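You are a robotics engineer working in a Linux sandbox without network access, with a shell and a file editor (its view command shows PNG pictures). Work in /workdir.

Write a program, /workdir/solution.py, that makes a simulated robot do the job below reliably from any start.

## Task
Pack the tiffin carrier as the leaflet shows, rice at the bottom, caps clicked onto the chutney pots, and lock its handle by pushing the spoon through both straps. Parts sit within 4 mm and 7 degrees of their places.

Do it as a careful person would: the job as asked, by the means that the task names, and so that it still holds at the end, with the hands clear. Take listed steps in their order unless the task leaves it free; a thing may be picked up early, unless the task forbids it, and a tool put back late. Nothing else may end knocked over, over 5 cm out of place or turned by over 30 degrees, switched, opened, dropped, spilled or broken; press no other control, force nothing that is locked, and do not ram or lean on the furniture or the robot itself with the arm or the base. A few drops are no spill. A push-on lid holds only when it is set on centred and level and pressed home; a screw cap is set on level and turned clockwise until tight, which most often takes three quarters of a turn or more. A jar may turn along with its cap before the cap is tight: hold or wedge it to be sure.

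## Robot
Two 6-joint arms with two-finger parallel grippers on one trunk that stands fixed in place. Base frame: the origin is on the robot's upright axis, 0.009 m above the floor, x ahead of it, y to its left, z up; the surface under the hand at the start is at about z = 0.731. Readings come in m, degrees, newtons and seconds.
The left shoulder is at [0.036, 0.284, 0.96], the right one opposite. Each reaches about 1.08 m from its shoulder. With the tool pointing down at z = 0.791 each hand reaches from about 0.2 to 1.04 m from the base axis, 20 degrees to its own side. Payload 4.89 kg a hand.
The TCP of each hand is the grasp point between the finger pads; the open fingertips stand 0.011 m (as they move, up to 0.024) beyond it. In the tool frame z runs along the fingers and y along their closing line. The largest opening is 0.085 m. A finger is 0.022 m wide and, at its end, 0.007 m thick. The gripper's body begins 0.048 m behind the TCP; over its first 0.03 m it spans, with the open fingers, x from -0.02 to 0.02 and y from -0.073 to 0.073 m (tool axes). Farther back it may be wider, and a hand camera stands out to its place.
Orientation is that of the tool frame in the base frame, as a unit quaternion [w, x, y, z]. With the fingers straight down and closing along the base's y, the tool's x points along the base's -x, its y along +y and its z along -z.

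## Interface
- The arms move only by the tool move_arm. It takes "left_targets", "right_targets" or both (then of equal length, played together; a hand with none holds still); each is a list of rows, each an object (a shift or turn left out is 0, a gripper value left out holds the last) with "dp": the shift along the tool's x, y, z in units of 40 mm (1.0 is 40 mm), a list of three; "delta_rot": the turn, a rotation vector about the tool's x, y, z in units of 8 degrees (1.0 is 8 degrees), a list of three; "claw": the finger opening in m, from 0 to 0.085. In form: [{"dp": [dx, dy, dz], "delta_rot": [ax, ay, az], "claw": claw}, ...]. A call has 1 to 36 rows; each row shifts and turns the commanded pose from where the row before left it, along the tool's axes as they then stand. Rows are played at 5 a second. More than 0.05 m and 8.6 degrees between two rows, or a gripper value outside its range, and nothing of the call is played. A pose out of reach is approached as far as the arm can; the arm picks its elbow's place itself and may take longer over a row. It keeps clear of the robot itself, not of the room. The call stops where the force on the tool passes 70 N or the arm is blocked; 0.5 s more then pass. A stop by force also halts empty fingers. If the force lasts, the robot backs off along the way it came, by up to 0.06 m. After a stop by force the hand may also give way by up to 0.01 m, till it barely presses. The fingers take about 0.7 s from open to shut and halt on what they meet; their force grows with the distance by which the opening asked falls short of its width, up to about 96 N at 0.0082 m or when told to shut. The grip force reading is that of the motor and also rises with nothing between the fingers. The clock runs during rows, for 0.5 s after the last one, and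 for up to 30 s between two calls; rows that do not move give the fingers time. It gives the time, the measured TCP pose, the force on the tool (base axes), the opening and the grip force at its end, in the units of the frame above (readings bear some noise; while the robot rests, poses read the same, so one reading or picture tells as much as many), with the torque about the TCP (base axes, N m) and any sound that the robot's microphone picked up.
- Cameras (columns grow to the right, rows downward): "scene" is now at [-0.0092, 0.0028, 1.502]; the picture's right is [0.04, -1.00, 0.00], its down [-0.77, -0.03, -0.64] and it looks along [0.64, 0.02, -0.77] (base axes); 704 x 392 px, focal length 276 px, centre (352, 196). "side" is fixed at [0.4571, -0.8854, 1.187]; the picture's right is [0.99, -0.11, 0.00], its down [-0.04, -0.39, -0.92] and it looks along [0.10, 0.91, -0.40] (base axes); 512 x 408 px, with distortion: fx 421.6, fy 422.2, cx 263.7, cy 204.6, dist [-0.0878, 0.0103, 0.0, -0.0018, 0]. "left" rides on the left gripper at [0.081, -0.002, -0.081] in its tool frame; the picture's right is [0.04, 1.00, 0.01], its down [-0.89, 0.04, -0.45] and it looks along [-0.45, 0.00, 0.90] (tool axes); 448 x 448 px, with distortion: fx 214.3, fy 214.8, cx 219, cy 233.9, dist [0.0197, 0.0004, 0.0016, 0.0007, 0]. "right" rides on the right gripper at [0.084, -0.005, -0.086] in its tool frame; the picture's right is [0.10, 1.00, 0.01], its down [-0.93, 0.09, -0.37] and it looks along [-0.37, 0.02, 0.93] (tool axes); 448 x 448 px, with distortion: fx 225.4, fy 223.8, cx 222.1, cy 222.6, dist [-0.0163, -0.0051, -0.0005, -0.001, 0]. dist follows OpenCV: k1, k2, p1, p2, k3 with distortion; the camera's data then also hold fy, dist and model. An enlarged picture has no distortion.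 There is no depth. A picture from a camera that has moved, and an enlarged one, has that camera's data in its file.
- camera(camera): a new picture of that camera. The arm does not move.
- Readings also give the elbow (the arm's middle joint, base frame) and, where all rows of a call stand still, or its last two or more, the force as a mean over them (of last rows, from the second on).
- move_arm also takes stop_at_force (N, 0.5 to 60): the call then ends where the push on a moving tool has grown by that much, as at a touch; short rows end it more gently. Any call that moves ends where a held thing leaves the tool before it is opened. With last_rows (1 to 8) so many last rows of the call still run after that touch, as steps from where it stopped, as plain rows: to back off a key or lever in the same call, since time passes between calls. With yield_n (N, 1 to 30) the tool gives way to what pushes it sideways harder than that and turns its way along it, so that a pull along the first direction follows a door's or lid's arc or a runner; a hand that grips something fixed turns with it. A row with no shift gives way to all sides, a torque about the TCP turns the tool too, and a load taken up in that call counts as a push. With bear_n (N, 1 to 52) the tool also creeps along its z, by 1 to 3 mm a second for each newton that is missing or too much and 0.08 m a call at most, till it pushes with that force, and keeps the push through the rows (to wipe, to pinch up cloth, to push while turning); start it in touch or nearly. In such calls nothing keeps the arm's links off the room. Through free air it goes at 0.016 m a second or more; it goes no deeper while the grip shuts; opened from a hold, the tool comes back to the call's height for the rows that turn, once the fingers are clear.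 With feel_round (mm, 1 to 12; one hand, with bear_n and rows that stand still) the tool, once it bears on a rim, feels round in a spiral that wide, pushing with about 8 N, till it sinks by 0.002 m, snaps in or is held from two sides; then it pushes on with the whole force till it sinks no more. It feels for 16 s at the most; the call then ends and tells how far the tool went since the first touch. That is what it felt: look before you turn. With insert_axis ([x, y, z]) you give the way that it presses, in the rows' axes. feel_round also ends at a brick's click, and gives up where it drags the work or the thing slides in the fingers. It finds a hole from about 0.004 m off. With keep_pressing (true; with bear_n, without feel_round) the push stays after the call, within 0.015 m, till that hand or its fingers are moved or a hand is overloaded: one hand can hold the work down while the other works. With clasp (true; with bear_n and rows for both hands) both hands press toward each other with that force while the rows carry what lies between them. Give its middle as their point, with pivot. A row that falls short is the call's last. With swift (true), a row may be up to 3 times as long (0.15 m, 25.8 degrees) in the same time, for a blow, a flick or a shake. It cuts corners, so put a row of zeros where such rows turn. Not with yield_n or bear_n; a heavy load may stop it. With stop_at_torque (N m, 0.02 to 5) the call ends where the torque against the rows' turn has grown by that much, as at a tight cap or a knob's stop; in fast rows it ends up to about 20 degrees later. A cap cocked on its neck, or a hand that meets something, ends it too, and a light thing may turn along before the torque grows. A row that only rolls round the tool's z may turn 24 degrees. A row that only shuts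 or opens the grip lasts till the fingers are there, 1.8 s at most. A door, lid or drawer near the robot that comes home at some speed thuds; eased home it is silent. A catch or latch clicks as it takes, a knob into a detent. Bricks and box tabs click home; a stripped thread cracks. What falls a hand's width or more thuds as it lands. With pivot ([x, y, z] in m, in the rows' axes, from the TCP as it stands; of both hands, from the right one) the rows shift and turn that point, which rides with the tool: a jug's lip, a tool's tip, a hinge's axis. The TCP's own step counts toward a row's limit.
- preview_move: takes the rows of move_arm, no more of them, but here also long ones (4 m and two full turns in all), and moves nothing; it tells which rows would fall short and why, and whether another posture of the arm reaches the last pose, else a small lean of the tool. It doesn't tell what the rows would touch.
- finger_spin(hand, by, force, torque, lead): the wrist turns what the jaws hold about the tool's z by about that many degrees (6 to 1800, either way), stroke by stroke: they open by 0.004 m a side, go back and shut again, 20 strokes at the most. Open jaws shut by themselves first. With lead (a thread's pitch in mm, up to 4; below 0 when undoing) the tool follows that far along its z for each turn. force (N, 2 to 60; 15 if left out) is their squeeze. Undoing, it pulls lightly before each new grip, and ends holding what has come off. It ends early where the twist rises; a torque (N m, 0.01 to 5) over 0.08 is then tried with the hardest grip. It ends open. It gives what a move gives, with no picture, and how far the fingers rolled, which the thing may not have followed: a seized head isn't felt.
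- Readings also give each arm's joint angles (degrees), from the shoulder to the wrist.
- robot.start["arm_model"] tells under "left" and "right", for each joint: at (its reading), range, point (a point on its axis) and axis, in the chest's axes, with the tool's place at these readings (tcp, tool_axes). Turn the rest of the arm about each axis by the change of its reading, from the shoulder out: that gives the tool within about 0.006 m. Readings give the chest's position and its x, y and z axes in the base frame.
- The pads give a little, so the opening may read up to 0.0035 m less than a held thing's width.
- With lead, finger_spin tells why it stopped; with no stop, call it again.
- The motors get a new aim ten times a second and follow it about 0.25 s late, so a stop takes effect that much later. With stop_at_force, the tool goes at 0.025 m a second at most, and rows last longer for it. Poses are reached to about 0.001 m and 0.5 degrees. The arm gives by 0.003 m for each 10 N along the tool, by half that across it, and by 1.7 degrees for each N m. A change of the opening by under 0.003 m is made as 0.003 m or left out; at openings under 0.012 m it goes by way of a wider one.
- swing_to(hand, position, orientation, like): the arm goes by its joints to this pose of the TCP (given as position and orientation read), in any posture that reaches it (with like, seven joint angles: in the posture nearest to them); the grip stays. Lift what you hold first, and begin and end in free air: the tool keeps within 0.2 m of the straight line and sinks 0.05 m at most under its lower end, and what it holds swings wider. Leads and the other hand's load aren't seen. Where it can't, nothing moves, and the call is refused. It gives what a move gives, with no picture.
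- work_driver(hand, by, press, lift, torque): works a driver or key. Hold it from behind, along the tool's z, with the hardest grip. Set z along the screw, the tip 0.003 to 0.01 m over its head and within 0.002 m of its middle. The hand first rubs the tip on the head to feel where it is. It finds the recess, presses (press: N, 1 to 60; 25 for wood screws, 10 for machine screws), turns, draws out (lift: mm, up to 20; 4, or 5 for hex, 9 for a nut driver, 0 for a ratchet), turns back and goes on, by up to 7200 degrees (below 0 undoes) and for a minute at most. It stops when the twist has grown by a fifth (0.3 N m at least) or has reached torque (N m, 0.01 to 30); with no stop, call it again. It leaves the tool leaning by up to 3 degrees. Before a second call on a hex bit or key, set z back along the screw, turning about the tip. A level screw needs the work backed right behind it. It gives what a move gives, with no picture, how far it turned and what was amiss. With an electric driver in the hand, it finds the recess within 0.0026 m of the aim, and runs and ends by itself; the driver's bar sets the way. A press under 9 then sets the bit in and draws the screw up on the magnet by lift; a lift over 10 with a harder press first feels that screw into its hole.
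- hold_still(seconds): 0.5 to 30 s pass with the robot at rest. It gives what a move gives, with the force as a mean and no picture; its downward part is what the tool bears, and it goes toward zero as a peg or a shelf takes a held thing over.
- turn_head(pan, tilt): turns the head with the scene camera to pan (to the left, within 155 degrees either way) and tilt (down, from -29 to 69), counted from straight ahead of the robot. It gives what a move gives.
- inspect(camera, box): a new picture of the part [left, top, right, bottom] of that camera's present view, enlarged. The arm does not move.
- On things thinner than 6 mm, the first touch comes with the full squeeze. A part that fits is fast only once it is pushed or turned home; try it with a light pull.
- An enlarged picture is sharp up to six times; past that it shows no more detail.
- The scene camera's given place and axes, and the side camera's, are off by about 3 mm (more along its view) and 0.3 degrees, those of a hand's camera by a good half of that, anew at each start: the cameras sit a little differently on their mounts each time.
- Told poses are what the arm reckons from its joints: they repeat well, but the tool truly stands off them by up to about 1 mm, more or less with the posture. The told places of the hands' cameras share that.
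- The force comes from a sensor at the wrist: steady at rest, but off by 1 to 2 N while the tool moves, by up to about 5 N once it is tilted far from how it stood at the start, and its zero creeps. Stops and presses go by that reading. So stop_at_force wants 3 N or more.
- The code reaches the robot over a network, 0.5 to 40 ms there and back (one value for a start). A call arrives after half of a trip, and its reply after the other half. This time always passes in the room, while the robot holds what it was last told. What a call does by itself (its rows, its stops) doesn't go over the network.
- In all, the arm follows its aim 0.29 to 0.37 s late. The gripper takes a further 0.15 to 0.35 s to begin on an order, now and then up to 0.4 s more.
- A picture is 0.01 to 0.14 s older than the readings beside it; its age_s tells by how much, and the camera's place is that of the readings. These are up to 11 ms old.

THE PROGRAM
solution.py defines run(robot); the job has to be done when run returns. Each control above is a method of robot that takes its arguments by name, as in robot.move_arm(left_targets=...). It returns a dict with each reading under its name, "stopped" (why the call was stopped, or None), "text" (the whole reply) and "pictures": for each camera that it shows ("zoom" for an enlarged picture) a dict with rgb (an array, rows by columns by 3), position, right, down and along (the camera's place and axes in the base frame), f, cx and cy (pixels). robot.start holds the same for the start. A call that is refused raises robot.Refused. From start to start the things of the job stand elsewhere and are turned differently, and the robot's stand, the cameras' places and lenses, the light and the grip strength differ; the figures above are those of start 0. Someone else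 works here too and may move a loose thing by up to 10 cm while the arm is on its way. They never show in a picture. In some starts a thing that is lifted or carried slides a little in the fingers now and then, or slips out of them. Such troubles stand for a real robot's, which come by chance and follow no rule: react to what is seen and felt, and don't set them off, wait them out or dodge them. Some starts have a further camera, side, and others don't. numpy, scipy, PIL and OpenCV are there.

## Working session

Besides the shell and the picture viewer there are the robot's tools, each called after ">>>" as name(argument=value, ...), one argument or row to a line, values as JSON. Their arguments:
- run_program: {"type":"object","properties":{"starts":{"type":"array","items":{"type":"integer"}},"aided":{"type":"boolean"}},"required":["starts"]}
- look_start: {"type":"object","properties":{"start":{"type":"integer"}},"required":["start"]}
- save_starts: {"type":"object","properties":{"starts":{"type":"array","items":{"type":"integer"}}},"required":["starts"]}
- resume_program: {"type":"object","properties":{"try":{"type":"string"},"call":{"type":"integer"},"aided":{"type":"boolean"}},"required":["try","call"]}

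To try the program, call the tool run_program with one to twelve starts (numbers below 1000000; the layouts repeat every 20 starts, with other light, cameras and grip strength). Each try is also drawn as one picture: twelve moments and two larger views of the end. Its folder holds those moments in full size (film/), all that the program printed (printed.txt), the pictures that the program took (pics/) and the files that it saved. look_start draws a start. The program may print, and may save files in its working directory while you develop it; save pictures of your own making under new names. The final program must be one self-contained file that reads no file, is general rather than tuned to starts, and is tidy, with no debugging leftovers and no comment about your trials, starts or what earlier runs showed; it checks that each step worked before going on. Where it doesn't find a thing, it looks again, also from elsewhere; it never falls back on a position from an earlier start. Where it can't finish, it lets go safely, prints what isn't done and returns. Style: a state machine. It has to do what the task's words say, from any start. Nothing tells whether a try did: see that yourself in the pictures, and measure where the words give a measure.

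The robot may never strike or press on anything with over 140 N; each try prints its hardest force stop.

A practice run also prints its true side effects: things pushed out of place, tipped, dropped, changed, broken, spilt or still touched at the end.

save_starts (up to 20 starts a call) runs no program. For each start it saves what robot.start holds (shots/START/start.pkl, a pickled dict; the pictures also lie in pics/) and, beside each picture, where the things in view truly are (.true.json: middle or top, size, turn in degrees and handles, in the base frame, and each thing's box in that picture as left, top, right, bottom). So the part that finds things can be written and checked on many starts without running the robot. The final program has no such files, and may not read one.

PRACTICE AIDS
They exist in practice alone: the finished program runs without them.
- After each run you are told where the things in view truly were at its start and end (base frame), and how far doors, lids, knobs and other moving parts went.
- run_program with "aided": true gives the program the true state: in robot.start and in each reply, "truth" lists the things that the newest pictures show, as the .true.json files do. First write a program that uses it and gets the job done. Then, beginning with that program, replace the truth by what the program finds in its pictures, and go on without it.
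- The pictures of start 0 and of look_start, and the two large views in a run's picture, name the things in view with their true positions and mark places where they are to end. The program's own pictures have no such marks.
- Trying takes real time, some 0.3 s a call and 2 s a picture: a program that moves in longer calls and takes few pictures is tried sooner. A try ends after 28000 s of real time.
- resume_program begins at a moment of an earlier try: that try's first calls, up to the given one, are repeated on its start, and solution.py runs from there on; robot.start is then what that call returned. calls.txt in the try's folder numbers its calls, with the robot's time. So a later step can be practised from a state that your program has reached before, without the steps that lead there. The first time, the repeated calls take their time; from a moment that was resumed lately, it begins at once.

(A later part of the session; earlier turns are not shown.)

>>> run_program(
  starts=[60,61,82,83,84,65,66,67,68,89,86,80],
  aided=true,
)

```text
start 60: the program ran to its end; ended at 1308 s after 696 calls; force stops 0; side effects: none; picture: runs/034_start60/film.png
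truly, at the start (base frame, m): lemon rice tin middle [0.543, 0.198, 0.765], turned 90.0 degrees; quartered tiffin tin middle [0.547, -0.185, 0.765], turned 28.0 degrees; green lined tiffin tin middle [0.72, 0.209, 0.765], turned 128.0 degrees; small idli middle [0.508, -0.338, 0.753], turned -135.0 degrees; small idli middle [0.495, 0.426, 0.742], turned -145.0 degrees; small idli middle [0.628, 0.367, 0.753], turned -174.0 degrees; small idli middle [0.803, 0.386, 0.742], turned 48.0 degrees; chutney pot middle [0.68, 0.393, 0.756], turned 78.0 degrees; laddu middle [0.62, 0.148, 0.758], turned 24.0 degrees; chutney pot middle [0.681, -0.281, 0.756], turned -163.0 degrees; laddu middle [0.646, -0.071, 0.758], turned -7.0 degrees; tiffin lid middle [0.711, -0.173, 0.751], turned -32.0 degrees; tiffin carrier handle middle [0.578, 0.012, 0.77], turned -68.0 degrees; long locking spoon middle [0.511, 0.021, 0.755], turned -88.0 degrees; blue pot cap middle [0.616, -0.292, 0.748], turned 21.0 degrees; blue pot cap middle [0.801, -0.325, 0.744], turned -16.0 degrees
truly, at the end (base frame, m): lemon rice tin middle [0.697, 0.031, 0.769], turned 92.0 degrees; quartered tiffin tin middle [0.697, 0.029, 0.812], turned 93.0 degrees; green lined tiffin tin middle [0.697, 0.029, 0.855], turned 93.0 degrees; small idli middle [0.669, 0.054, 0.804], turned -29.0 degrees; small idli middle [0.721, 0.058, 0.804], turned -173.0 degrees; small idli middle [0.725, 0.004, 0.804], turned -84.0 degrees; small idli middle [0.673, 0.001, 0.804], turned 96.0 degrees; chutney pot middle [0.666, 0.028, 0.849], turned -63.0 degrees; laddu middle [0.699, -0.011, 0.852], turned -2.0 degrees; chutney pot middle [0.728, 0.031, 0.849], turned -85.0 degrees; laddu middle [0.695, 0.068, 0.852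], turned 73.0 degrees; tiffin lid middle [0.697, 0.029, 0.883], turned -30.0 degrees; tiffin carrier handle middle [0.698, 0.031, 0.92], turned 93.0 degrees; long locking spoon middle [0.699, 0.015, 0.898], turned -87.0 degrees; blue pot cap middle [0.728, 0.031, 0.862], turned 10.0 degrees; blue pot cap middle [0.666, 0.028, 0.862], turned 32.0 degrees
pot 2: it slipped
pot 2: it isn't where it was last seen
handle: it slipped
The tiffin carrier is packed and locked.
real 1211 s, cpu 69 s, calls 697

start 61: the program ran to its end; ended at 1306 s after 710 calls; force stops 0; side effects: none; picture: runs/034_start61/film.png
truly, at the start (base frame, m): lemon rice tin middle [0.649, 0.208, 0.783], turned -71.0 degrees; quartered tiffin tin middle [0.457, 0.22, 0.783], turned -168.0 degrees; green lined tiffin tin middle [0.485, -0.179, 0.783], turned 122.0 degrees; small idli middle [0.61, -0.339, 0.77], turned -23.0 degrees; small idli middle [0.511, 0.429, 0.758], turned -24.0 degrees; small idli middle [0.424, 0.424, 0.758], turned 86.0 degrees; small idli middle [0.656, 0.356, 0.77], turned -153.0 degrees; chutney pot middle [0.426, -0.288, 0.773], turned 44.0 degrees; laddu middle [0.459, 0.322, 0.775], turned 148.0 degrees; chutney pot middle [0.406, 0.328, 0.773], turned -51.0 degrees; laddu middle [0.55, -0.11, 0.775], turned 137.0 degrees; tiffin lid middle [0.648, -0.151, 0.768], turned -67.0 degrees; tiffin carrier handle middle [0.503, 0.027, 0.787], turned 101.0 degrees; long locking spoon middle [0.434, 0.004, 0.772], turned -87.0 degrees; blue pot cap middle [0.526, -0.343, 0.764], turned 69.0 degrees; blue pot cap middle [0.759, -0.3, 0.759], turned 166.0 degrees
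truly, at the end (base frame, m): lemon rice tin middle [0.63, 0.016, 0.787], turned -86.0 degrees; quartered tiffin tin middle [0.63, 0.015, 0.831], turned -86.0 degrees; green lined tiffin tin middle [0.629, 0.016, 0.876], turned 94.0 degrees; small idli middle [0.656, 0.045, 0.823], turned -154.0 degrees; small idli middle [0.607, -0.015, 0.823], turned -107.0 degrees; small idli middle [0.657, -0.008, 0.823], turned 136.0 degrees; small idli middle [0.603, 0.041, 0.823], turned 15.0 degrees; chutney pot middle [0.661, 0.017, 0.87], turned 123.0 degrees; laddu middle [0.627, 0.055, 0.873], turned 167.0 degrees; chutney pot middle [0.595, 0.013, 0.87], turned -16.0 degrees; laddu middle [0.633, -0.022, 0.873], turned 51.0 degrees; tiffin lid middle [0.631, 0.016, 0.906], turned -48.0 degrees; tiffin carrier handle middle [0.629, 0.016, 0.944], turned 94.0 degrees; long locking spoon middle [0.63, -0.001, 0.921], turned -87.0 degrees; blue pot cap middle [0.661, 0.017, 0.884], turned 76.0 degrees; blue pot cap middle [0.595, 0.013, 0.884], turned 171.0 degrees
idli 2: it has moved
idli 4: it isn't where it was last seen
The tiffin carrier is packed and locked.
real 1199 s, cpu 64 s, calls 711

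start 82: the program ran to its end; ended at 1202 s after 657 calls; force stops 0; side effects: none; picture: runs/034_start82/film.png
truly, at the start (base frame, m): lemon rice tin middle [0.495, 0.153, 0.768], turned 82.0 degrees; quartered tiffin tin middle [0.476, -0.233, 0.768], turned 64.0 degrees; green lined tiffin tin middle [0.668, 0.16, 0.768], turned 144.0 degrees; small idli middle [0.442, 0.346, 0.756], turned -31.0 degrees; small idli middle [0.527, 0.362, 0.75], turned -15.0 degrees; small idli middle [0.635, 0.369, 0.745], turned -146.0 degrees; small idli middle [0.727, 0.318, 0.756], turned 69.0 degrees; chutney pot middle [0.439, -0.348, 0.759], turned 17.0 degrees; laddu middle [0.58, 0.091, 0.761], turned 0.0 degrees; chutney pot middle [0.579, -0.336, 0.759], turned -58.0 degrees; laddu middle [0.573, -0.128, 0.761], turned -75.0 degrees; tiffin lid middle [0.642, -0.212, 0.754], turned -21.0 degrees; tiffin carrier handle middle [0.517, -0.04, 0.772], turned 105.0 degrees; long locking spoon middle [0.45, -0.019, 0.758], turned -93.0 degrees; blue pot cap middle [0.52, -0.345, 0.751], turned 137.0 degrees; blue pot cap middle [0.774, -0.371, 0.739], turned -42.0 degrees
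truly, at the end (base frame, m): lemon rice tin middle [0.632, -0.031, 0.772], turned 88.0 degrees; quartered tiffin tin middle [0.633, -0.031, 0.815], turned 87.0 degrees; green lined tiffin tin middle [0.631, -0.03, 0.858], turned 87.0 degrees; small idli middle [0.655, -0.056, 0.806], turned 12.0 degrees; small idli middle [0.608, -0.004, 0.806], turned -7.0 degrees; small idli middle [0.605, -0.057, 0.806], turned -57.0 degrees; small idli middle [0.659, -0.005, 0.806], turned 50.0 degrees; chutney pot middle [0.6, -0.029, 0.852], turned 0.0 degrees; laddu middle [0.634, 0.011, 0.854], turned -156.0 degrees; chutney pot middle [0.663, -0.032, 0.852], turned -137.0 degrees; laddu middle [0.629, -0.069, 0.854], turned 101.0 degrees; tiffin lid middle [0.631, -0.029, 0.886], turned -24.0 degrees; tiffin carrier handle middle [0.632, -0.03, 0.922], turned 88.0 degrees; long locking spoon middle [0.631, -0.048, 0.9], turned -93.0 degrees; blue pot cap middle [0.6, -0.029, 0.865], turned -62.0 degrees; blue pot cap middle [0.663, -0.032, 0.865], turned -31.0 degrees
idli 2: it has moved
The tiffin carrier is packed and locked.
real 1160 s, cpu 66 s, calls 658

start 83: the program ran to its end; ended at 1170 s after 649 calls; force stops 0; side effects: none; picture: runs/034_start83/film.png
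truly, at the start (base frame, m): lemon rice tin middle [0.48, 0.201, 0.774], turned -151.0 degrees; quartered tiffin tin middle [0.641, 0.242, 0.774], turned -109.0 degrees; green lined tiffin tin middle [0.511, -0.198, 0.774], turned 35.0 degrees; small idli middle [0.659, -0.3, 0.761], turned 7.0 degrees; small idli middle [0.469, 0.419, 0.749], turned 98.0 degrees; small idli middle [0.584, 0.422, 0.754], turned 77.0 degrees; small idli middle [0.721, 0.389, 0.753], turned 40.0 degrees; chutney pot middle [0.461, -0.324, 0.764], turned 85.0 degrees; laddu middle [0.56, 0.111, 0.766], turned 169.0 degrees; chutney pot middle [0.406, 0.358, 0.764], turned 147.0 degrees; laddu middle [0.397, 0.034, 0.755], turned -111.0 degrees; tiffin lid middle [0.673, -0.174, 0.759], turned 82.0 degrees; tiffin carrier handle middle [0.508, 0.005, 0.778], turned -89.0 degrees; long locking spoon middle [0.462, 0.012, 0.763], turned -87.0 degrees; blue pot cap middle [0.574, -0.293, 0.756], turned 33.0 degrees; blue pot cap middle [0.797, -0.379, 0.744], turned -91.0 degrees
truly, at the end (base frame, m): lemon rice tin middle [0.644, 0.032, 0.777], turned -85.0 degrees; quartered tiffin tin middle [0.645, 0.033, 0.821], turned -85.0 degrees; green lined tiffin tin middle [0.644, 0.031, 0.864], turned 95.0 degrees; small idli middle [0.671, 0.011, 0.812], turned -2.0 degrees; small idli middle [0.67, 0.061, 0.812], turned 74.0 degrees; small idli middle [0.618, 0.059, 0.812], turned 143.0 degrees; small idli middle [0.622, 0.004, 0.812], turned 76.0 degrees; chutney pot middle [0.676, 0.034, 0.859], turned 30.0 degrees; laddu middle [0.642, 0.071, 0.861], turned -50.0 degrees; chutney pot middle [0.612, 0.029, 0.859], turned 15.0 degrees; laddu middle [0.648, -0.008, 0.861], turned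 -16.0 degrees; tiffin lid middle [0.644, 0.031, 0.893], turned 116.0 degrees; tiffin carrier handle middle [0.644, 0.032, 0.93], turned -85.0 degrees; long locking spoon middle [0.646, 0.017, 0.908], turned -84.0 degrees; blue pot cap middle [0.612, 0.029, 0.872], turned 53.0 degrees; blue pot cap middle [0.676, 0.034, 0.872], turned -71.0 degrees
The tiffin carrier is packed and locked.
real 1130 s, cpu 63 s, calls 650

start 84: the program ran to its end; ended at 1232 s after 645 calls; force stops 0; side effects: none; picture: runs/034_start84/film.png
truly, at the start (base frame, m): lemon rice tin middle [0.57, 0.215, 0.777], turned -141.0 degrees; quartered tiffin tin middle [0.521, -0.196, 0.777], turned -20.0 degrees; green lined tiffin tin middle [0.747, 0.207, 0.777], turned -19.0 degrees; small idli middle [0.509, 0.352, 0.764], turned 118.0 degrees; small idli middle [0.636, 0.412, 0.757], turned 74.0 degrees; small idli middle [0.705, 0.381, 0.764], turned -6.0 degrees; small idli middle [0.821, 0.31, 0.764], turned -93.0 degrees; chutney pot middle [0.466, -0.305, 0.767], turned -5.0 degrees; laddu middle [0.584, 0.323, 0.769], turned 13.0 degrees; chutney pot middle [0.626, -0.362, 0.767], turned 163.0 degrees; laddu middle [0.614, -0.069, 0.769], turned -96.0 degrees; tiffin lid middle [0.687, -0.224, 0.762], turned -166.0 degrees; tiffin carrier handle middle [0.566, -0.007, 0.781], turned 74.0 degrees; long locking spoon middle [0.506, 0.026, 0.767], turned -91.0 degrees; blue pot cap middle [0.547, -0.303, 0.759], turned -21.0 degrees; blue pot cap middle [0.706, -0.359, 0.759], turned -122.0 degrees
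truly, at the end (base frame, m): lemon rice tin middle [0.696, 0.002, 0.781], turned -95.0 degrees; quartered tiffin tin middle [0.696, 0.001, 0.825], turned -95.0 degrees; green lined tiffin tin middle [0.696, 0.001, 0.869], turned -95.0 degrees; small idli middle [0.718, -0.027, 0.816], turned 11.0 degrees; small idli middle [0.666, -0.021, 0.816], turned -120.0 degrees; small idli middle [0.725, 0.026, 0.816], turned -100.0 degrees; small idli middle [0.67, 0.03, 0.816], turned -55.0 degrees; chutney pot middle [0.73, -0.002, 0.863], turned 95.0 degrees; laddu middle [0.692, -0.04, 0.866], turned -6.0 degrees; chutney pot middle [0.665, 0.003, 0.863], turned -126.0 degrees; laddu middle [0.699, 0.039, 0.866], turned -84.0 degrees; tiffin lid middle [0.696, 0.0, 0.899], turned -171.0 degrees; tiffin carrier handle middle [0.697, 0.004, 0.936], turned 85.0 degrees; long locking spoon middle [0.695, -0.013, 0.913], turned -96.0 degrees; blue pot cap middle [0.665, 0.003, 0.877], turned -25.0 degrees; blue pot cap middle [0.73, -0.002, 0.877], turned -111.0 degrees
The tiffin carrier is packed and locked.
real 1159 s, cpu 59 s, calls 646

start 65: the program ran to its end; ended at 1321 s after 753 calls; force stops 0; side effects: none; picture: runs/034_start65/film.png
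truly, at the start (base frame, m): lemon rice tin middle [0.478, -0.23, 0.771], turned -167.0 degrees; quartered tiffin tin middle [0.69, 0.157, 0.771], turned -160.0 degrees; green lined tiffin tin middle [0.52, 0.187, 0.771], turned 151.0 degrees; small idli middle [0.46, 0.279, 0.758], turned -97.0 degrees; small idli middle [0.579, 0.382, 0.747], turned -88.0 degrees; small idli middle [0.65, 0.373, 0.747], turned 112.0 degrees; small idli middle [0.807, 0.287, 0.747], turned -110.0 degrees; chutney pot middle [0.434, -0.382, 0.761], turned 151.0 degrees; laddu middle [0.582, 0.079, 0.763], turned -25.0 degrees; chutney pot middle [0.593, -0.386, 0.761], turned 23.0 degrees; laddu middle [0.554, -0.15, 0.763], turned -151.0 degrees; tiffin lid middle [0.639, -0.236, 0.756], turned -1.0 degrees; tiffin carrier handle middle [0.509, -0.052, 0.775], turned 80.0 degrees; long locking spoon middle [0.464, -0.02, 0.761], turned -96.0 degrees; blue pot cap middle [0.5, -0.341, 0.753], turned -93.0 degrees; blue pot cap middle [0.766, -0.411, 0.741], turned -167.0 degrees
truly, at the end (base frame, m): lemon rice tin middle [0.655, -0.038, 0.775], turned -97.0 degrees; quartered tiffin tin middle [0.656, -0.038, 0.819], turned -96.0 degrees; green lined tiffin tin middle [0.656, -0.036, 0.863], turned 84.0 degrees; small idli middle [0.677, -0.067, 0.81], turned -86.0 degrees; small idli middle [0.624, -0.061, 0.81], turned 66.0 degrees; small idli middle [0.685, -0.013, 0.81], turned 58.0 degrees; small idli middle [0.63, -0.008, 0.81], turned -161.0 degrees; chutney pot middle [0.688, -0.039, 0.857], turned -65.0 degrees; laddu middle [0.658, 0.003, 0.86], turned 163.0 degrees; chutney pot middle [0.623, -0.033, 0.857], turned 122.0 degrees; laddu middle [0.652, -0.075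, 0.86], turned -66.0 degrees; tiffin lid middle [0.657, -0.036, 0.892], turned 23.0 degrees; tiffin carrier handle middle [0.656, -0.037, 0.929], turned 84.0 degrees; long locking spoon middle [0.653, -0.054, 0.907], turned -97.0 degrees; blue pot cap middle [0.623, -0.033, 0.87], turned -106.0 degrees; blue pot cap middle [0.688, -0.039, 0.87], turned -22.0 degrees
idli 2: it has moved
The tiffin carrier is packed and locked.
real 1229 s, cpu 66 s, calls 754

start 66: the program ran to its end; ended at 1216 s after 668 calls; force stops 0; side effects: none; picture: runs/034_start66/film.png
truly, at the start (base frame, m): lemon rice tin middle [0.552, -0.161, 0.781], turned 86.0 degrees; quartered tiffin tin middle [0.733, 0.249, 0.781], turned -160.0 degrees; green lined tiffin tin middle [0.558, 0.243, 0.781], turned -35.0 degrees; small idli middle [0.631, 0.431, 0.759], turned 143.0 degrees; small idli middle [0.483, 0.35, 0.768], turned -149.0 degrees; small idli middle [0.787, 0.368, 0.768], turned -2.0 degrees; small idli middle [0.772, 0.43, 0.76], turned 105.0 degrees; chutney pot middle [0.516, -0.282, 0.771], turned 149.0 degrees; laddu middle [0.659, 0.115, 0.773], turned -91.0 degrees; chutney pot middle [0.695, -0.337, 0.771], turned 130.0 degrees; laddu middle [0.621, -0.072, 0.773], turned -172.0 degrees; tiffin lid middle [0.711, -0.177, 0.766], turned 114.0 degrees; tiffin carrier handle middle [0.591, 0.045, 0.785], turned 90.0 degrees; long locking spoon middle [0.516, 0.028, 0.77], turned -88.0 degrees; blue pot cap middle [0.589, -0.282, 0.763], turned 75.0 degrees; blue pot cap middle [0.896, -0.221, 0.751], turned 75.0 degrees
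truly, at the end (base frame, m): lemon rice tin middle [0.713, 0.026, 0.785], turned 90.0 degrees; quartered tiffin tin middle [0.713, 0.027, 0.829], turned -91.0 degrees; green lined tiffin tin middle [0.713, 0.029, 0.873], turned -91.0 degrees; small idli middle [0.687, 0.052, 0.82], turned -170.0 degrees; small idli middle [0.739, 0.002, 0.82], turned 15.0 degrees; small idli middle [0.74, 0.051, 0.82], turned -26.0 degrees; small idli middle [0.686, 0.002, 0.82], turned -106.0 degrees; chutney pot middle [0.747, 0.028, 0.867], turned 104.0 degrees; laddu middle [0.714, 0.07, 0.87], turned 59.0 degrees; chutney pot middle [0.68, 0.031, 0.867], turned -157.0 degrees; laddu middle [0.713, -0.012, 0.87], turned 112.0 degrees; tiffin lid middle [0.713, 0.028, 0.902], turned 128.0 degrees; tiffin carrier handle middle [0.712, 0.027, 0.94], turned 90.0 degrees; long locking spoon middle [0.712, 0.012, 0.917], turned -90.0 degrees; blue pot cap middle [0.68, 0.031, 0.88], turned 147.0 degrees; blue pot cap middle [0.747, 0.028, 0.88], turned 149.0 degrees
The tiffin carrier is packed and locked.
real 1136 s, cpu 63 s, calls 669

start 67: the program ran to its end; ended at 1217 s after 647 calls; force stops 0; side effects: none; picture: runs/034_start67/film.png
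truly, at the start (base frame, m): lemon rice tin middle [0.668, 0.177, 0.772], turned 48.0 degrees; quartered tiffin tin middle [0.538, -0.248, 0.772], turned -88.0 degrees; green lined tiffin tin middle [0.5, 0.172, 0.772], turned 95.0 degrees; small idli middle [0.742, 0.369, 0.758], turned 52.0 degrees; small idli middle [0.607, 0.345, 0.758], turned -39.0 degrees; small idli middle [0.45, 0.336, 0.758], turned -90.0 degrees; small idli middle [0.496, -0.352, 0.758], turned 84.0 degrees; chutney pot middle [0.579, 0.293, 0.761], turned 8.0 degrees; laddu middle [0.584, 0.076, 0.764], turned -22.0 degrees; chutney pot middle [0.708, -0.352, 0.761], turned 81.0 degrees; laddu middle [0.61, -0.113, 0.764], turned 94.0 degrees; tiffin lid middle [0.721, -0.229, 0.756], turned -24.0 degrees; tiffin carrier handle middle [0.534, -0.027, 0.776], turned 109.0 degrees; long locking spoon middle [0.487, -0.035, 0.761], turned -82.0 degrees; blue pot cap middle [0.556, -0.379, 0.753], turned 20.0 degrees; blue pot cap middle [0.876, -0.273, 0.741], turned 13.0 degrees
truly, at the end (base frame, m): lemon rice tin middle [0.68, -0.026, 0.776], turned 93.0 degrees; quartered tiffin tin middle [0.68, -0.026, 0.822], turned -86.0 degrees; green lined tiffin tin middle [0.68, -0.026, 0.867], turned 93.0 degrees; small idli middle [0.706, 0.003, 0.813], turned 11.0 degrees; small idli middle [0.654, -0.057, 0.813], turned -35.0 degrees; small idli middle [0.707, -0.05, 0.813], turned 9.0 degrees; small idli middle [0.65, 0.0, 0.813], turned 57.0 degrees; chutney pot middle [0.646, -0.028, 0.861], turned -94.0 degrees; laddu middle [0.677, 0.014, 0.864], turned 57.0 degrees; chutney pot middle [0.714, -0.024, 0.861], turned 129.0 degrees; laddu middle [0.683, -0.065, 0.864], turned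 -25.0 degrees; tiffin lid middle [0.68, -0.027, 0.898], turned -6.0 degrees; tiffin carrier handle middle [0.68, -0.026, 0.937], turned 93.0 degrees; long locking spoon middle [0.682, -0.044, 0.913], turned -87.0 degrees; blue pot cap middle [0.646, -0.028, 0.875], turned 54.0 degrees; blue pot cap middle [0.714, -0.024, 0.875], turned 122.0 degrees
The tiffin carrier is packed and locked.
real 1128 s, cpu 63 s, calls 648

start 68: the program ran to its end; ended at 2313 s after 991 calls; force stops 0; side effects: tf spoon is still touched; tf lid was dropped, not set down; picture: runs/034_start68/film.png
truly, at the start (base frame, m): lemon rice tin middle [0.457, -0.111, 0.78], turned 111.0 degrees; quartered tiffin tin middle [0.419, 0.287, 0.78], turned -82.0 degrees; green lined tiffin tin middle [0.621, 0.332, 0.78], turned 129.0 degrees; small idli middle [0.437, 0.509, 0.756], turned -81.0 degrees; small idli middle [0.5, 0.474, 0.767], turned -115.0 degrees; small idli middle [0.615, 0.516, 0.756], turned -41.0 degrees; small idli middle [0.436, -0.269, 0.767], turned -30.0 degrees; chutney pot middle [0.422, 0.41, 0.77], turned 77.0 degrees; laddu middle [0.554, 0.204, 0.772], turned -47.0 degrees; chutney pot middle [0.625, -0.204, 0.77], turned -133.0 degrees; laddu middle [0.552, 0.009, 0.772], turned -86.0 degrees; tiffin lid middle [0.621, -0.068, 0.765], turned -53.0 degrees; tiffin carrier handle middle [0.471, 0.087, 0.784], turned -83.0 degrees; long locking spoon middle [0.418, 0.096, 0.77], turned -86.0 degrees; blue pot cap middle [0.505, -0.22, 0.762], turned -160.0 degrees; blue pot cap middle [0.69, -0.317, 0.751], turned -21.0 degrees
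truly, at the end (base frame, m): lemon rice tin middle [0.603, 0.116, 0.784], turned 94.0 degrees; quartered tiffin tin middle [0.605, 0.115, 0.827], turned -86.0 degrees; green lined tiffin tin middle [0.603, 0.115, 0.871], turned 94.0 degrees; small idli middle [0.577, 0.142, 0.819], turned -35.0 degrees; small idli middle [0.628, 0.146, 0.819], turned -158.0 degrees; small idli middle [0.579, 0.086, 0.819], turned -84.0 degrees; small idli middle [0.63, 0.093, 0.819], turned 93.0 degrees; chutney pot middle [0.57, 0.113, 0.865], turned 125.0 degrees; laddu middle [0.606, 0.075, 0.867], turned -88.0 degrees; chutney pot middle [0.635, 0.118, 0.865], turned -40.0 degrees; laddu middle [0.6, 0.154, 0.867], turned -98.0 degrees; tiffin lid middle [0.688, -0.098, 0.765], turned 120.0 degrees; tiffin carrier handle middle [0.603, 0.114, 0.922], turned -86.0 degrees; long locking spoon middle [0.61, -0.076, 1.017], turned -86.0 degrees; blue pot cap middle [0.57, 0.113, 0.878], turned -172.0 degrees; blue pot cap middle [0.635, 0.118, 0.878], turned 43.0 degrees
lid: it slipped
handle: it finds nothing to rest on
handle: it finds nothing to rest on
handle: it has turned in the fingers
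handle: it was set aside for a better grip
handle: it finds nothing to rest on
handle: it finds nothing to rest on
handle: it was set aside for a better grip
handle: it finds nothing to rest on
handle: it finds nothing to rest on
handle: it was set aside for a better grip
spoon: it doesn't go through the straps
spoon: there is no room to set it down
spoon: there is no room to set it down
spoon: there is no room to set it down
spoon: there is no room to set it down
spoon: there is no room to set it down
spoon: there is no room to set it down
spoon: there is no room to set it down
spoon: there is no room to set it down
spoon: there is no room to set it down
spoon: there is no room to set it down
spoon: there is no room to set it down
spoon: there is no room to set it down
Not done: spoon
real 2045 s, cpu 81 s, calls 992

start 89: the program ran to its end; ended at 1274 s after 677 calls; force stops 0; side effects: none; picture: runs/034_start89/film.png
truly, at the start (base frame, m): lemon rice tin middle [0.668, 0.2, 0.776], turned -122.0 degrees; quartered tiffin tin middle [0.61, -0.234, 0.776], turned 163.0 degrees; green lined tiffin tin middle [0.831, 0.16, 0.776], turned -172.0 degrees; small idli middle [0.639, 0.365, 0.762], turned 137.0 degrees; small idli middle [0.798, 0.281, 0.762], turned 35.0 degrees; small idli middle [0.751, 0.346, 0.762], turned 59.0 degrees; small idli middle [0.578, -0.34, 0.762], turned -49.0 degrees; chutney pot middle [0.88, 0.331, 0.765], turned 35.0 degrees; laddu middle [0.716, 0.071, 0.768], turned -99.0 degrees; chutney pot middle [0.731, -0.396, 0.765], turned -110.0 degrees; laddu middle [0.707, -0.125, 0.768], turned -119.0 degrees; tiffin lid middle [0.802, -0.258, 0.76], turned 147.0 degrees; tiffin carrier handle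 middle [0.668, 0.032, 0.78], turned -75.0 degrees; long locking spoon middle [0.601, -0.023, 0.765], turned -94.0 degrees; blue pot cap middle [0.643, -0.39, 0.757], turned 178.0 degrees; blue pot cap middle [0.926, -0.359, 0.745], turned 169.0 degrees
truly, at the end (base frame, m): lemon rice tin middle [0.804, -0.041, 0.78], turned -95.0 degrees; quartered tiffin tin middle [0.805, -0.04, 0.826], turned 85.0 degrees; green lined tiffin tin middle [0.803, -0.04, 0.871], turned -95.0 degrees; small idli middle [0.829, -0.072, 0.817], turned -135.0 degrees; small idli middle [0.834, -0.015, 0.817], turned 138.0 degrees; small idli middle [0.779, -0.01, 0.817], turned 38.0 degrees; small idli middle [0.774, -0.065, 0.817], turned 20.0 degrees; chutney pot middle [0.768, -0.037, 0.865], turned -121.0 degrees; laddu middle [0.8, -0.082, 0.868], turned 150.0 degrees; chutney pot middle [0.837, -0.042, 0.865], turned -176.0 degrees; laddu middle [0.807, 0.002, 0.868], turned -124.0 degrees; tiffin lid middle [0.804, -0.04, 0.902], turned 156.0 degrees; tiffin carrier handle middle [0.803, -0.041, 0.94], turned -95.0 degrees; long locking spoon middle [0.801, -0.058, 0.917], turned -95.0 degrees; blue pot cap middle [0.768, -0.037, 0.879], turned -67.0 degrees; blue pot cap middle [0.837, -0.042, 0.879], turned 148.0 degrees
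green tin: it isn't where it was last seen
The tiffin carrier is packed and locked.
real 1144 s, cpu 63 s, calls 678

start 86: the program ran to its end; ended at 1255 s after 650 calls; force stops 0; side effects: none; picture: runs/034_start86/film.png
truly, at the start (base frame, m): lemon rice tin middle [0.552, -0.161, 0.781], turned 86.0 degrees; quartered tiffin tin middle [0.733, 0.249, 0.781], turned -160.0 degrees; green lined tiffin tin middle [0.558, 0.243, 0.781], turned -35.0 degrees; small idli middle [0.631, 0.431, 0.759], turned 143.0 degrees; small idli middle [0.483, 0.35, 0.768], turned -149.0 degrees; small idli middle [0.787, 0.368, 0.768], turned -2.0 degrees; small idli middle [0.772, 0.43, 0.76], turned 106.0 degrees; chutney pot middle [0.516, -0.282, 0.771], turned 149.0 degrees; laddu middle [0.659, 0.115, 0.773], turned -91.0 degrees; chutney pot middle [0.695, -0.337, 0.771], turned 130.0 degrees; laddu middle [0.621, -0.072, 0.773], turned -172.0 degrees; tiffin lid middle [0.711, -0.177, 0.766], turned 114.0 degrees; tiffin carrier handle middle [0.591, 0.045, 0.785], turned 90.0 degrees; long locking spoon middle [0.516, 0.028, 0.77], turned -88.0 degrees; blue pot cap middle [0.589, -0.282, 0.763], turned 75.0 degrees; blue pot cap middle [0.896, -0.221, 0.751], turned 75.0 degrees
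truly, at the end (base frame, m): lemon rice tin middle [0.712, 0.028, 0.785], turned 89.0 degrees; quartered tiffin tin middle [0.712, 0.027, 0.829], turned -91.0 degrees; green lined tiffin tin middle [0.712, 0.027, 0.873], turned -91.0 degrees; small idli middle [0.741, 0.053, 0.82], turned 88.0 degrees; small idli middle [0.736, -0.001, 0.82], turned -159.0 degrees; small idli middle [0.683, 0.0, 0.82], turned -36.0 degrees; small idli middle [0.686, 0.056, 0.82], turned 152.0 degrees; chutney pot middle [0.744, 0.027, 0.867], turned 117.0 degrees; laddu middle [0.715, 0.067, 0.87], turned 61.0 degrees; chutney pot middle [0.681, 0.027, 0.867], turned -170.0 degrees; laddu middle [0.711, -0.014, 0.87], turned 112.0 degrees; tiffin lid middle [0.713, 0.027, 0.902], turned 128.0 degrees; tiffin carrier handle middle [0.711, 0.026, 0.94], turned 89.0 degrees; long locking spoon middle [0.71, 0.01, 0.917], turned -91.0 degrees; blue pot cap middle [0.681, 0.027, 0.88], turned 74.0 degrees; blue pot cap middle [0.744, 0.027, 0.88], turned 58.0 degrees
idli 2: it has moved
The tiffin carrier is packed and locked.
real 1145 s, cpu 66 s, calls 651

start 80: the program ran to its end; ended at 1429 s after 827 calls; force stops 0; side effects: none; picture: runs/034_start80/film.png
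truly, at the start (base frame, m): lemon rice tin middle [0.543, 0.198, 0.765], turned 90.0 degrees; quartered tiffin tin middle [0.547, -0.186, 0.765], turned 28.0 degrees; green lined tiffin tin middle [0.72, 0.208, 0.765], turned 128.0 degrees; small idli middle [0.508, -0.338, 0.753], turned -135.0 degrees; small idli middle [0.495, 0.426, 0.742], turned -145.0 degrees; small idli middle [0.628, 0.366, 0.753], turned -174.0 degrees; small idli middle [0.785, 0.385, 0.748], turned 52.0 degrees; chutney pot middle [0.681, 0.393, 0.756], turned 78.0 degrees; laddu middle [0.62, 0.147, 0.758], turned 24.0 degrees; chutney pot middle [0.681, -0.282, 0.756], turned -163.0 degrees; laddu middle [0.646, -0.072, 0.758], turned -7.0 degrees; tiffin lid middle [0.711, -0.173, 0.751], turned -32.0 degrees; tiffin carrier handle middle [0.578, 0.012, 0.77], turned -68.0 degrees; long locking spoon middle [0.511, 0.02, 0.755], turned -88.0 degrees; blue pot cap middle [0.616, -0.292, 0.748], turned 21.0 degrees; blue pot cap middle [0.801, -0.325, 0.744], turned -16.0 degrees
truly, at the end (base frame, m): lemon rice tin middle [0.696, 0.03, 0.769], turned 95.0 degrees; quartered tiffin tin middle [0.697, 0.031, 0.812], turned 94.0 degrees; green lined tiffin tin middle [0.696, 0.029, 0.855], turned 95.0 degrees; small idli middle [0.719, 0.061, 0.804], turned 78.0 degrees; small idli middle [0.671, 0.053, 0.804], turned -96.0 degrees; small idli middle [0.723, 0.008, 0.804], turned -88.0 degrees; small idli middle [0.671, 0.005, 0.804], turned -42.0 degrees; chutney pot middle [0.665, 0.027, 0.849], turned -22.0 degrees; laddu middle [0.7, -0.009, 0.852], turned 15.0 degrees; chutney pot middle [0.727, 0.032, 0.849], turned -53.0 degrees; laddu middle [0.693, 0.068, 0.852],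 turned 76.0 degrees; tiffin lid middle [0.696, 0.029, 0.883], turned -26.0 degrees; tiffin carrier handle middle [0.696, 0.03, 0.92], turned 94.0 degrees; long locking spoon middle [0.698, 0.011, 0.898], turned -86.0 degrees; blue pot cap middle [0.727, 0.032, 0.862], turned 12.0 degrees; blue pot cap middle [0.665, 0.027, 0.862], turned 22.0 degrees
green tin: it doesn't go into its place
green tin: it doesn't go into its place
The tiffin carrier is packed and locked.
real 1484 s, cpu 72 s, calls 828
```

```bash
cd /workdir && grep -n "LOOK lid" runs/034_start68/trace.txt | head; awk '/LOOK lid/{f=1} f{print; n++} n>75{exit}' runs/034_start68/trace.txt | cut -c1-220
```

```text
478: 535 LOOK lid left
500: 556 LOOK lid right
 535 LOOK lid left
 540   #184 remeasure lid q 0.82 [619.5 -67.2 757.6] d [ 0.   0.1 -0.3] yaw 0.0 tilt 0.0  | err [-1.5  0.8  1.6] yaw - tilt* 0
 540   #185 look lid q 0.82 [619.5 -67.2 757.6] d [0.5 0.1 1.5] yaw 0.0 tilt 0.0  | err [-1.5  0.8  1.6] yaw - tilt* 0
 540 PLAN lid 
 540     cost 0.25 [619.5 -67.2 790.5] yaw 30 pitch -0.0 roll 0.0 way [ 0.  0. 45.] cpu 0.2
 540 TAKE lid right
 543   #186 take lid q 0.90 [619.8 -67.7 757.8] d [ 0.4 -0.5  0.2] yaw 0.0 tilt 0.0  | err [-1.2  0.3  1.8] yaw - tilt* 0
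 545     r {'stop_at_force': 4}  [620.2 -67.3 790.7] F [0.7, 1.5, 1.1] w 58.0 g 0.2  
 546     r  claw 49.3 [620.2 -67.3 790.7] F [1.0, 1.2, 1.1] w 49.1 g 0.2  
 547     r  claw 42.0 [620.3 -67.4 791.2] F [0.8, 1.2, 1.9] w 47.7 g 44.8  
 548     r {'stop_at_force': 5}  [619.9 -67.5 834.9] F [0.8, 0.9, -0.2] w 47.7 g 44.0  
 549   #187 measure_load lid q 0.85 [619.5 -67.6 801.6] d [0.1 0.1 0.1] yaw 0.1 tilt 0.5  | err [-1.5  0.3  1.6] yaw - tilt* 0
 550 AIM lid 
 551     r   [615.4 103.  998. ] F [0.9, 0.9, 0.3] w 41.6 g 0.1 stopped in row 7 (right hand): the held thing left the tool; the commanded pose is now the measured one ['heard: thud']
 551 !! TROUBLE it slipped
 551     cost 0.12 [603.1 113.4 924.5] yaw 48 pitch 0.2 roll -0.4 way [ 0.9 -0.6 49.5] cpu 0.0
 551 RECOVER lid 
 552   #188 measure_load lid q 0.18 [615.2 102.7 964.6] d [ 0.2  0.2 -0.1] yaw 11.6 tilt 0.6  | err [-71.7 201.7 206.6] yaw - tilt* 176
 553     r   [615.4 103.  997.9] F [0.8, 0.7, 0.6] w 41.6 g 0.0  
 554     r   [615.4 103.  997.9] F [0.7, 1.1, 0.5] w 41.6 g 0.1  
 555     r   [615.4 103.  997.9] F [0.7, 1.0, 0.5] w 41.6 g 0.0  
 556     r  claw 58.0 [615.4 103.  997.9] F [0.7, 0.9, 0.4] w 58.4 g 0.0  
 556 LOOK lid right
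 560   #189 remeasure lid q 0.16 [615.  102.5 891.2] d [ 0.  -0.1 -0. ] yaw 11.6 tilt 0.0  | err [-73.  200.5 135.2] yaw - tilt* 180
 560   #190 remeasure lid q 0.58 [601.1 113.5 888.5] d [-1.1 -1.3  3.8] yaw 11.6 tilt 0.0  | err [-86.9 211.5 132.5] yaw - tilt* 180
 560   #191 look lid q 0.58 [601.1 113.5 888.5] d [-13.9  11.   -2.7] yaw 11.6 tilt 0.0  | err [-86.9 211.5 132.5] yaw - tilt* 180
 560   #192 remeasure handle q 0.68 [467.9  89.  757.9] d [-2.2 -0.8 -5.1] yaw 96.0 tilt 0.0  | err [-3.1  2.   1.9] yaw -1.0 tilt* 0
 560   #193 look handle q 0.75 [468.   88.9 758.3] d [-1.8 -0.2  1.2] yaw 95.8 tilt 4.6  | err [-0.8  1.7  2.3] yaw -1.2 tilt* 0
 560 LOOK handle right
 564   #194 remeasure spoon q 0.79 [415.9  97.1 766.8] d [-0.   2.3  1. ] yaw -86.7 tilt 0.0  | err [-2.1  1.1 -0.2] yaw -0.7 tilt* 0
 564   #195 look spoon q 0.79 [415.9  97.1 766.8] d [-7.4 -0.3  9.4] yaw -86.7 tilt 0.0  | err [-2.1  1.1 -0.2] yaw -0.7 tilt* 0
 564   #196 remeasure handle q 0.82 [469.2  87.7 758.1] d [ 0.1 -0.2 -0.3] yaw 96.5 tilt 0.0  | err [-1.8  0.7  2.1] yaw -0.5 tilt* 0
 564   #197 look handle q 0.82 [469.2  87.7 758.1] d [ 1.1 -1.2 -0.3] yaw 96.5 tilt 0.0  | err [-1.8  0.7  2.1] yaw -0.5 tilt* 0
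 564 PLAN handle 
 564     cost 0.27 [471.5  66.9 817.6] yaw -83 pitch 45.0 roll 0.0 way [ 0.  0. 45.] cpu 0.2
 564 TAKE handle right
 567   #198 take handle q 0.93 [469.7  87.1 758. ] d [ 0.5 -0.6 -0.1] yaw 96.6 tilt 0.0  | err [-1.3  0.1  2. ] yaw -0.4 tilt* 0
 569     r {'stop_at_force': 4}  [471.8  66.2 817.8] F [0.8, 1.1, 1.8] w 27.3 g 0.0  
 570     r  claw 18.4 [471.8  66.2 817.8] F [1.1, 1.2, 1.9] w 18.5 g 0.4  
 571     r  claw 8.1 [471.8  66.2 817.8] F [1.1, 1.7, 2.4] w 16.8 g 78.8  
 572     r {'stop_at_force': 5}  [471.6  66.5 862.9] F [1.0, 1.8, 0.0] w 16.8 g 78.9  
 573   #199 measure_load handle q 0.94 [469.5  87.3 803.5] d [0.2 0.  0.4] yaw 96.3 tilt 0.2  | err [0.4 0.3 1.5] yaw 0.3 tilt* 1
 574 AIM handle 
 579   #200 measure_load handle q 0.94 [548.8  54.3 958.6] d [ 0.4 -0.2 -0.3] yaw 93.4 tilt 0.4  | err [0.7 0.5 2.6] yaw -0.6 tilt* 1
 579   #201 remeasure straps q 0.70 [602.5 112.1 757.4] d [-1.2 -0.1 -0. ] yaw 93.1 tilt 0.0  
 579     cost 0.12 [603.5  91.2 969.3] yaw -87 pitch 44.8 roll -0.4 way [ 0.   0.  30.9] cpu 0.1
 579 PLACE handle 
 583   #202 measure_load handle q 0.93 [602.1 112.  940.9] d [-0.4  0.2 -0.2] yaw 93.2 tilt 0.4  | err [0.3 0.1 1.9] yaw 0.2 tilt* 0
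 585     r {'stop_at_force': 4}  [603.7  91.7 961.3] F [2.1, 0.9, 0.9] w 16.8 g 78.2  
 585 !! TROUBLE it finds nothing to rest on
 585 RECOVER handle 
 586   #203 measure_load handle q 0.67 [602.3 112.8 901. ] d [-0.   0.2 -0.4] yaw 93.2 tilt 0.4  | err [0.4 0.8 2. ] yaw 0.2 tilt* 0
 588 AIM handle 
 593   #204 measure_load handle q 0.93 [546.3  54.7 959.4] d [ 0.2 -0.4  0.6] yaw 93.0 tilt 0.1  | err [0.3 0.7 2.4] yaw -0.0 tilt* 1
 593   #205 remeasure straps q 0.76 [602.4 111.9 757.4] d [-0.1 -0.2 -0. ] yaw 92.9 tilt 0.0  
 593     cost 0.12 [603.4  91.1 969.4] yaw -87 pitch 44.7 roll -0.1 way [ 0.   0.  30.9] cpu 0.1
 593 PLACE handle 
 597   #206 measure_load handle q 0.92 [602.1 112.  940.6] d [-0.2  0.1  0.1] yaw 93.1 tilt 0.2  | err [ 0.2 -0.1  2.6] yaw 0.1 tilt* 1
 599     r {'stop_at_force': 4}  [603.7  91.4 960.8] F [1.1, 1.8, 1.0] w 16.8 g 78.1  
 599 !! TROUBLE it finds nothing to rest on
 599 RECOVER handle 
 600   #207 measure_load handle q 0.72 [602.6 112.6 901. ] d [-0.   0.2 -0.2] yaw 93.2 tilt 0.3  | err [0.6 0.4 2. ] yaw 0.2 tilt* 1
 602 AIM handle 
 607   #208 measure_load handle q 0.92 [545.8  54.4 958.6] d [ 0.2 -0.1 -0.1] yaw 92.6 tilt 0.4  | err [-0.2  0.6  1.6] yaw -0.4 tilt* 1
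 607   #209 remeasure straps q 0.77 [602.6 111.9 757.4] d [ 0.1 -0.1  0. ] yaw 93.2 tilt 0.0  
 607     cost 0.12 [603.5  91.  969.7] yaw -87 pitch 44.6 roll -0.0 way [ 0.   0.  30.9] cpu 0.1
 607 PLACE handle 
 611   #210 measure_load handle q 0.89 [602.3 108.6 941.2] d [-0.1 -4.   0.4] yaw 93.4 tilt 4.4  | err [ 0.3 -1.3  8.1] yaw 0.4 tilt* 3
 611 !! TROUBLE it has turned in the fingers
 611 RECOVER handle 
 612   #211 measure_load handle q 0.94 [602.4 108.2 941.9] d [ 0.  -0.4  0.7] yaw 93.4 tilt 4.3  | err [ 0.3 -1.7  8.8] yaw 0.4 tilt* 3
 614 SET_ASIDE handle 
 617     r {'stop_at_force': 4}  [ 458.1 -147.4  834.7] F [0.8, 1.0, 0.3] w 16.8 g 78.1  
 618     r {'stop_at_force': 4}  [ 458.4 -147.4  824.4] F [0.6, 0.3, 3.4] w 16.8 g 78.8 TOUCH 
 619     r {'stop_at_force': 4}  [ 458.4 -147.3  824.4] F [1.0, 1.4, 0.8] w 16.8 g 78.7 TOUCH 
 620     r  claw 27.1 [ 458.4 -147.5  824.2] F [1.2, 1.1, 1.2] w 26.9 g 0.1  
```

View /workdir/runs/034_start68/film.png

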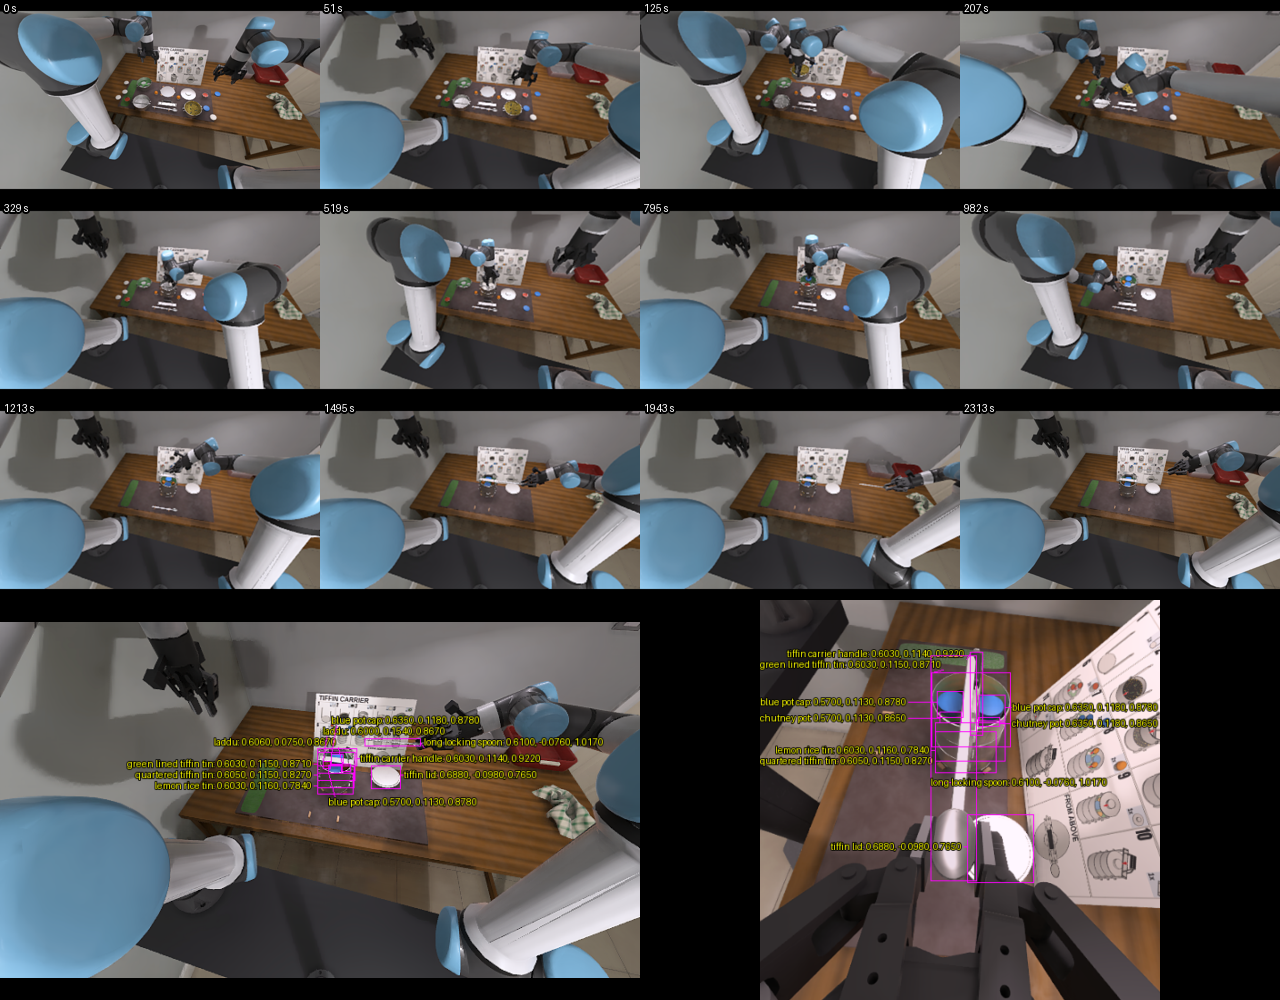

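```bash
cd /workdir && awk '/PLAN green/{f=1} /CHECK green/{if(f)exit} f{print}' runs/034_start80/trace.txt | grep -E "#|TOUCH|TROUBLE|AIM|PLACE|cost|TAKE|SET" | cut -c1-170 | awk 'NR<=34 || /TROUBLE|AIM|cost|remeasure/' | head -70
```

```text
 287     cost 0.31 [672.2 170.2 797. ] yaw -52 pitch -0.0 roll 0.0 way [ 0.  0. 45.] cpu 0.3
 287 TAKE green tin right
 294   #89 take green tin q 0.87 [720.5 208.9 741.5] d [ 0.1  0.6 -1.1] yaw -51.8 tilt 0.0  | err [ 0.5  0.9 -0. ] yaw 0.2 tilt* 0
 299   #90 measure_load green tin q 0.69 [720.1 208.5 788. ] d [-0.   0.1  0.2] yaw -51.3 tilt 0.6  | err [0.2 0.3 0.5] yaw -0.3 tilt* 0
 300 AIM green tin 
 305   #91 measure_load green tin q 0.63 [693.1 -29.2 946.4] d [-0.2  0.9  0.5] yaw -91.7 tilt 0.5  | err [-0.7  1.   0.9] yaw -4.7 tilt* 1
 305   #92 remeasure quartered tin q 0.57 [695.9  31.3 788.1] d [-0.  -0.1 -0.5] yaw 93.2 tilt 0.0  | err [-0.1  0.3 -0.4] yaw 0.2 tilt* 0
 305   #93 remeasure straps q 0.55 [695.6  31.8 743.2] d [0.2 1.  0. ] yaw 93.4 tilt 0.0  
 305     cost 0.11 [635.2  21.5 884.6] yaw -82 pitch -0.4 roll 0.2 way [-0.3  0.5 92.8] cpu 0.3
 305 PLACE green tin 
 309   #94 measure_load green tin q 0.52 [695.6  31.  924.2] d [-0.2 -0.3 -0.3] yaw -86.1 tilt 0.8  | err [-0.3  1.3  0.7] yaw -4.1 tilt* 1
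 311     l {'stop_at_force': 4}  [756.3  45.3 941.5] F [-1.5, 0.5, -2.6] w 4.3 g 49.6 TOUCH 
 311     r {'stop_at_force': 4}  [635.7  21.4 939.8] F [0.8, -1.3, 1.2] w 3.5 g 48.0 TOUCH 
 312     l {'stop_at_force': 4}  [756.4  45.1 941.3] F [-1.9, 0.0, -2.4] w 3.9 g 48.6 TOUCH 
 312     r {'stop_at_force': 4}  [635.7  21.2 939.9] F [0.4, -0.9, 1.1] w 3.5 g 48.3 TOUCH 
 314   #95 measure_load green tin q 0.62 [695.   31.6 889.2] d [-0.1  0.   0.2] yaw -89.6 tilt 0.1  | err [0.  1.6 0.7] yaw -7.6 tilt* 1
 316     l {'stop_at_force': 4}  [754.4  48.4 942.6] F [-1.8, 0.6, -2.3] w 3.9 g 48.4 TOUCH 
 316     r {'stop_at_force': 4}  [635.3  18.2 940.7] F [0.2, -2.1, 1.1] w 3.5 g 48.4 TOUCH 
 317     l {'stop_at_force': 4}  [754.5  48.2 942.6] F [-2.0, 0.8, -1.6] w 3.9 g 48.9 TOUCH 
 317     r {'stop_at_force': 4}  [635.3  18.5 940.8] F [0.0, -2.5, 1.7] w 3.5 g 48.3 TOUCH 
 319   #96 measure_load green tin q 0.60 [695.7  31.7 890.3] d [ 0.1 -0.   0.2] yaw -87.2 tilt 0.5  | err [-0.2  1.5  0.8] yaw -8.2 tilt* 0
 321     l {'stop_at_force': 4}  [754.7  49.4 942.5] F [-2.0, 1.4, -1.9] w 4.3 g 48.7 TOUCH 
 321     r {'stop_at_force': 4}  [635.3  19.7 940.8] F [-0.2, -3.7, 2.4] w 3.5 g 48.4 TOUCH 
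 322     l {'stop_at_force': 4}  [755.2  49.5 942.5] F [-2.1, 1.8, -2.0] w 4.3 g 48.8 TOUCH 
 322     r {'stop_at_force': 4}  [635.8  19.8 940.9] F [-0.7, -3.7, 2.0] w 3.5 g 48.3 TOUCH 
 324   #97 measure_load green tin q 0.61 [695.3  33.  890.7] d [-0.2  0.1  0.1] yaw -87.4 tilt 0.1  | err [-0.6  2.   1.2] yaw -8.4 tilt* 0
 326     l {'stop_at_force': 4}  [753.2  47.8 942.9] F [-2.3, 0.7, -2.0] w 3.9 g 48.7 TOUCH 
 326     r {'stop_at_force': 4}  [633.7  18.5 940.8] F [0.7, -2.7, 2.2] w 3.5 g 48.2 TOUCH 
 327     l {'stop_at_force': 4}  [753.1  48.1 942.5] F [-2.3, 1.1, -1.8] w 4.3 g 49.3 TOUCH 
 327     r {'stop_at_force': 4}  [633.6  18.6 940.7] F [0.8, -2.9, 1.8] w 3.5 g 48.4 TOUCH 
 329   #98 measure_load green tin q 0.60 [694.3  31.9 890.1] d [0.1 0.2 0. ] yaw -87.5 tilt 0.7  | err [-0.6  1.6  0.6] yaw -8.5 tilt* 0
 331     l {'stop_at_force': 4}  [755.4  46.5 942.7] F [-2.0, 0.6, -2.3] w 4.3 g 49.0 TOUCH 
 331     r {'stop_at_force': 4}  [635.7  17.1 940.8] F [0.1, -3.0, 1.9] w 3.5 g 48.2 TOUCH 
 332     l {'stop_at_force': 4}  [755.2  46.7 942.6] F [-2.2, 0.9, -2.8] w 4.3 g 48.9 TOUCH 
 373 !! TROUBLE it doesn't go into its place
 376 AIM green tin 
 381   #109 remeasure quartered tin q 0.58 [695.9  31.3 788.3] d [ 0.  -0.   0.1] yaw 93.2 tilt 0.0  | err [-0.1  0.3 -0.2] yaw 0.2 tilt* 0
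 381   #110 remeasure straps q 0.50 [695.9  32.1 743.2] d [0.3 0.3 0. ] yaw 93.0 tilt 0.0  
 381     cost 0.11 [635.7  18.1 883.5] yaw -79 pitch -0.2 roll 0.9 way [ 0.   0.8 92.7] cpu 0.4
 449 !! TROUBLE it doesn't go into its place
 452 AIM green tin 
 457   #126 remeasure quartered tin q 0.58 [695.9  31.2 788.3] d [-0.  -0.1  0.1] yaw 93.1 tilt 0.0  | err [-0.1  0.2 -0.2] yaw 0.1 tilt* 0
 457   #127 remeasure straps q 0.52 [695.9  32.1 743.2] d [ 0. -0.  0.] yaw 93.0 tilt 0.0  
 457     cost 0.12 [634.6  24.5 884.3] yaw -85 pitch -0.7 roll 0.7 way [ 0.   0.9 92.7] cpu 0.3
```

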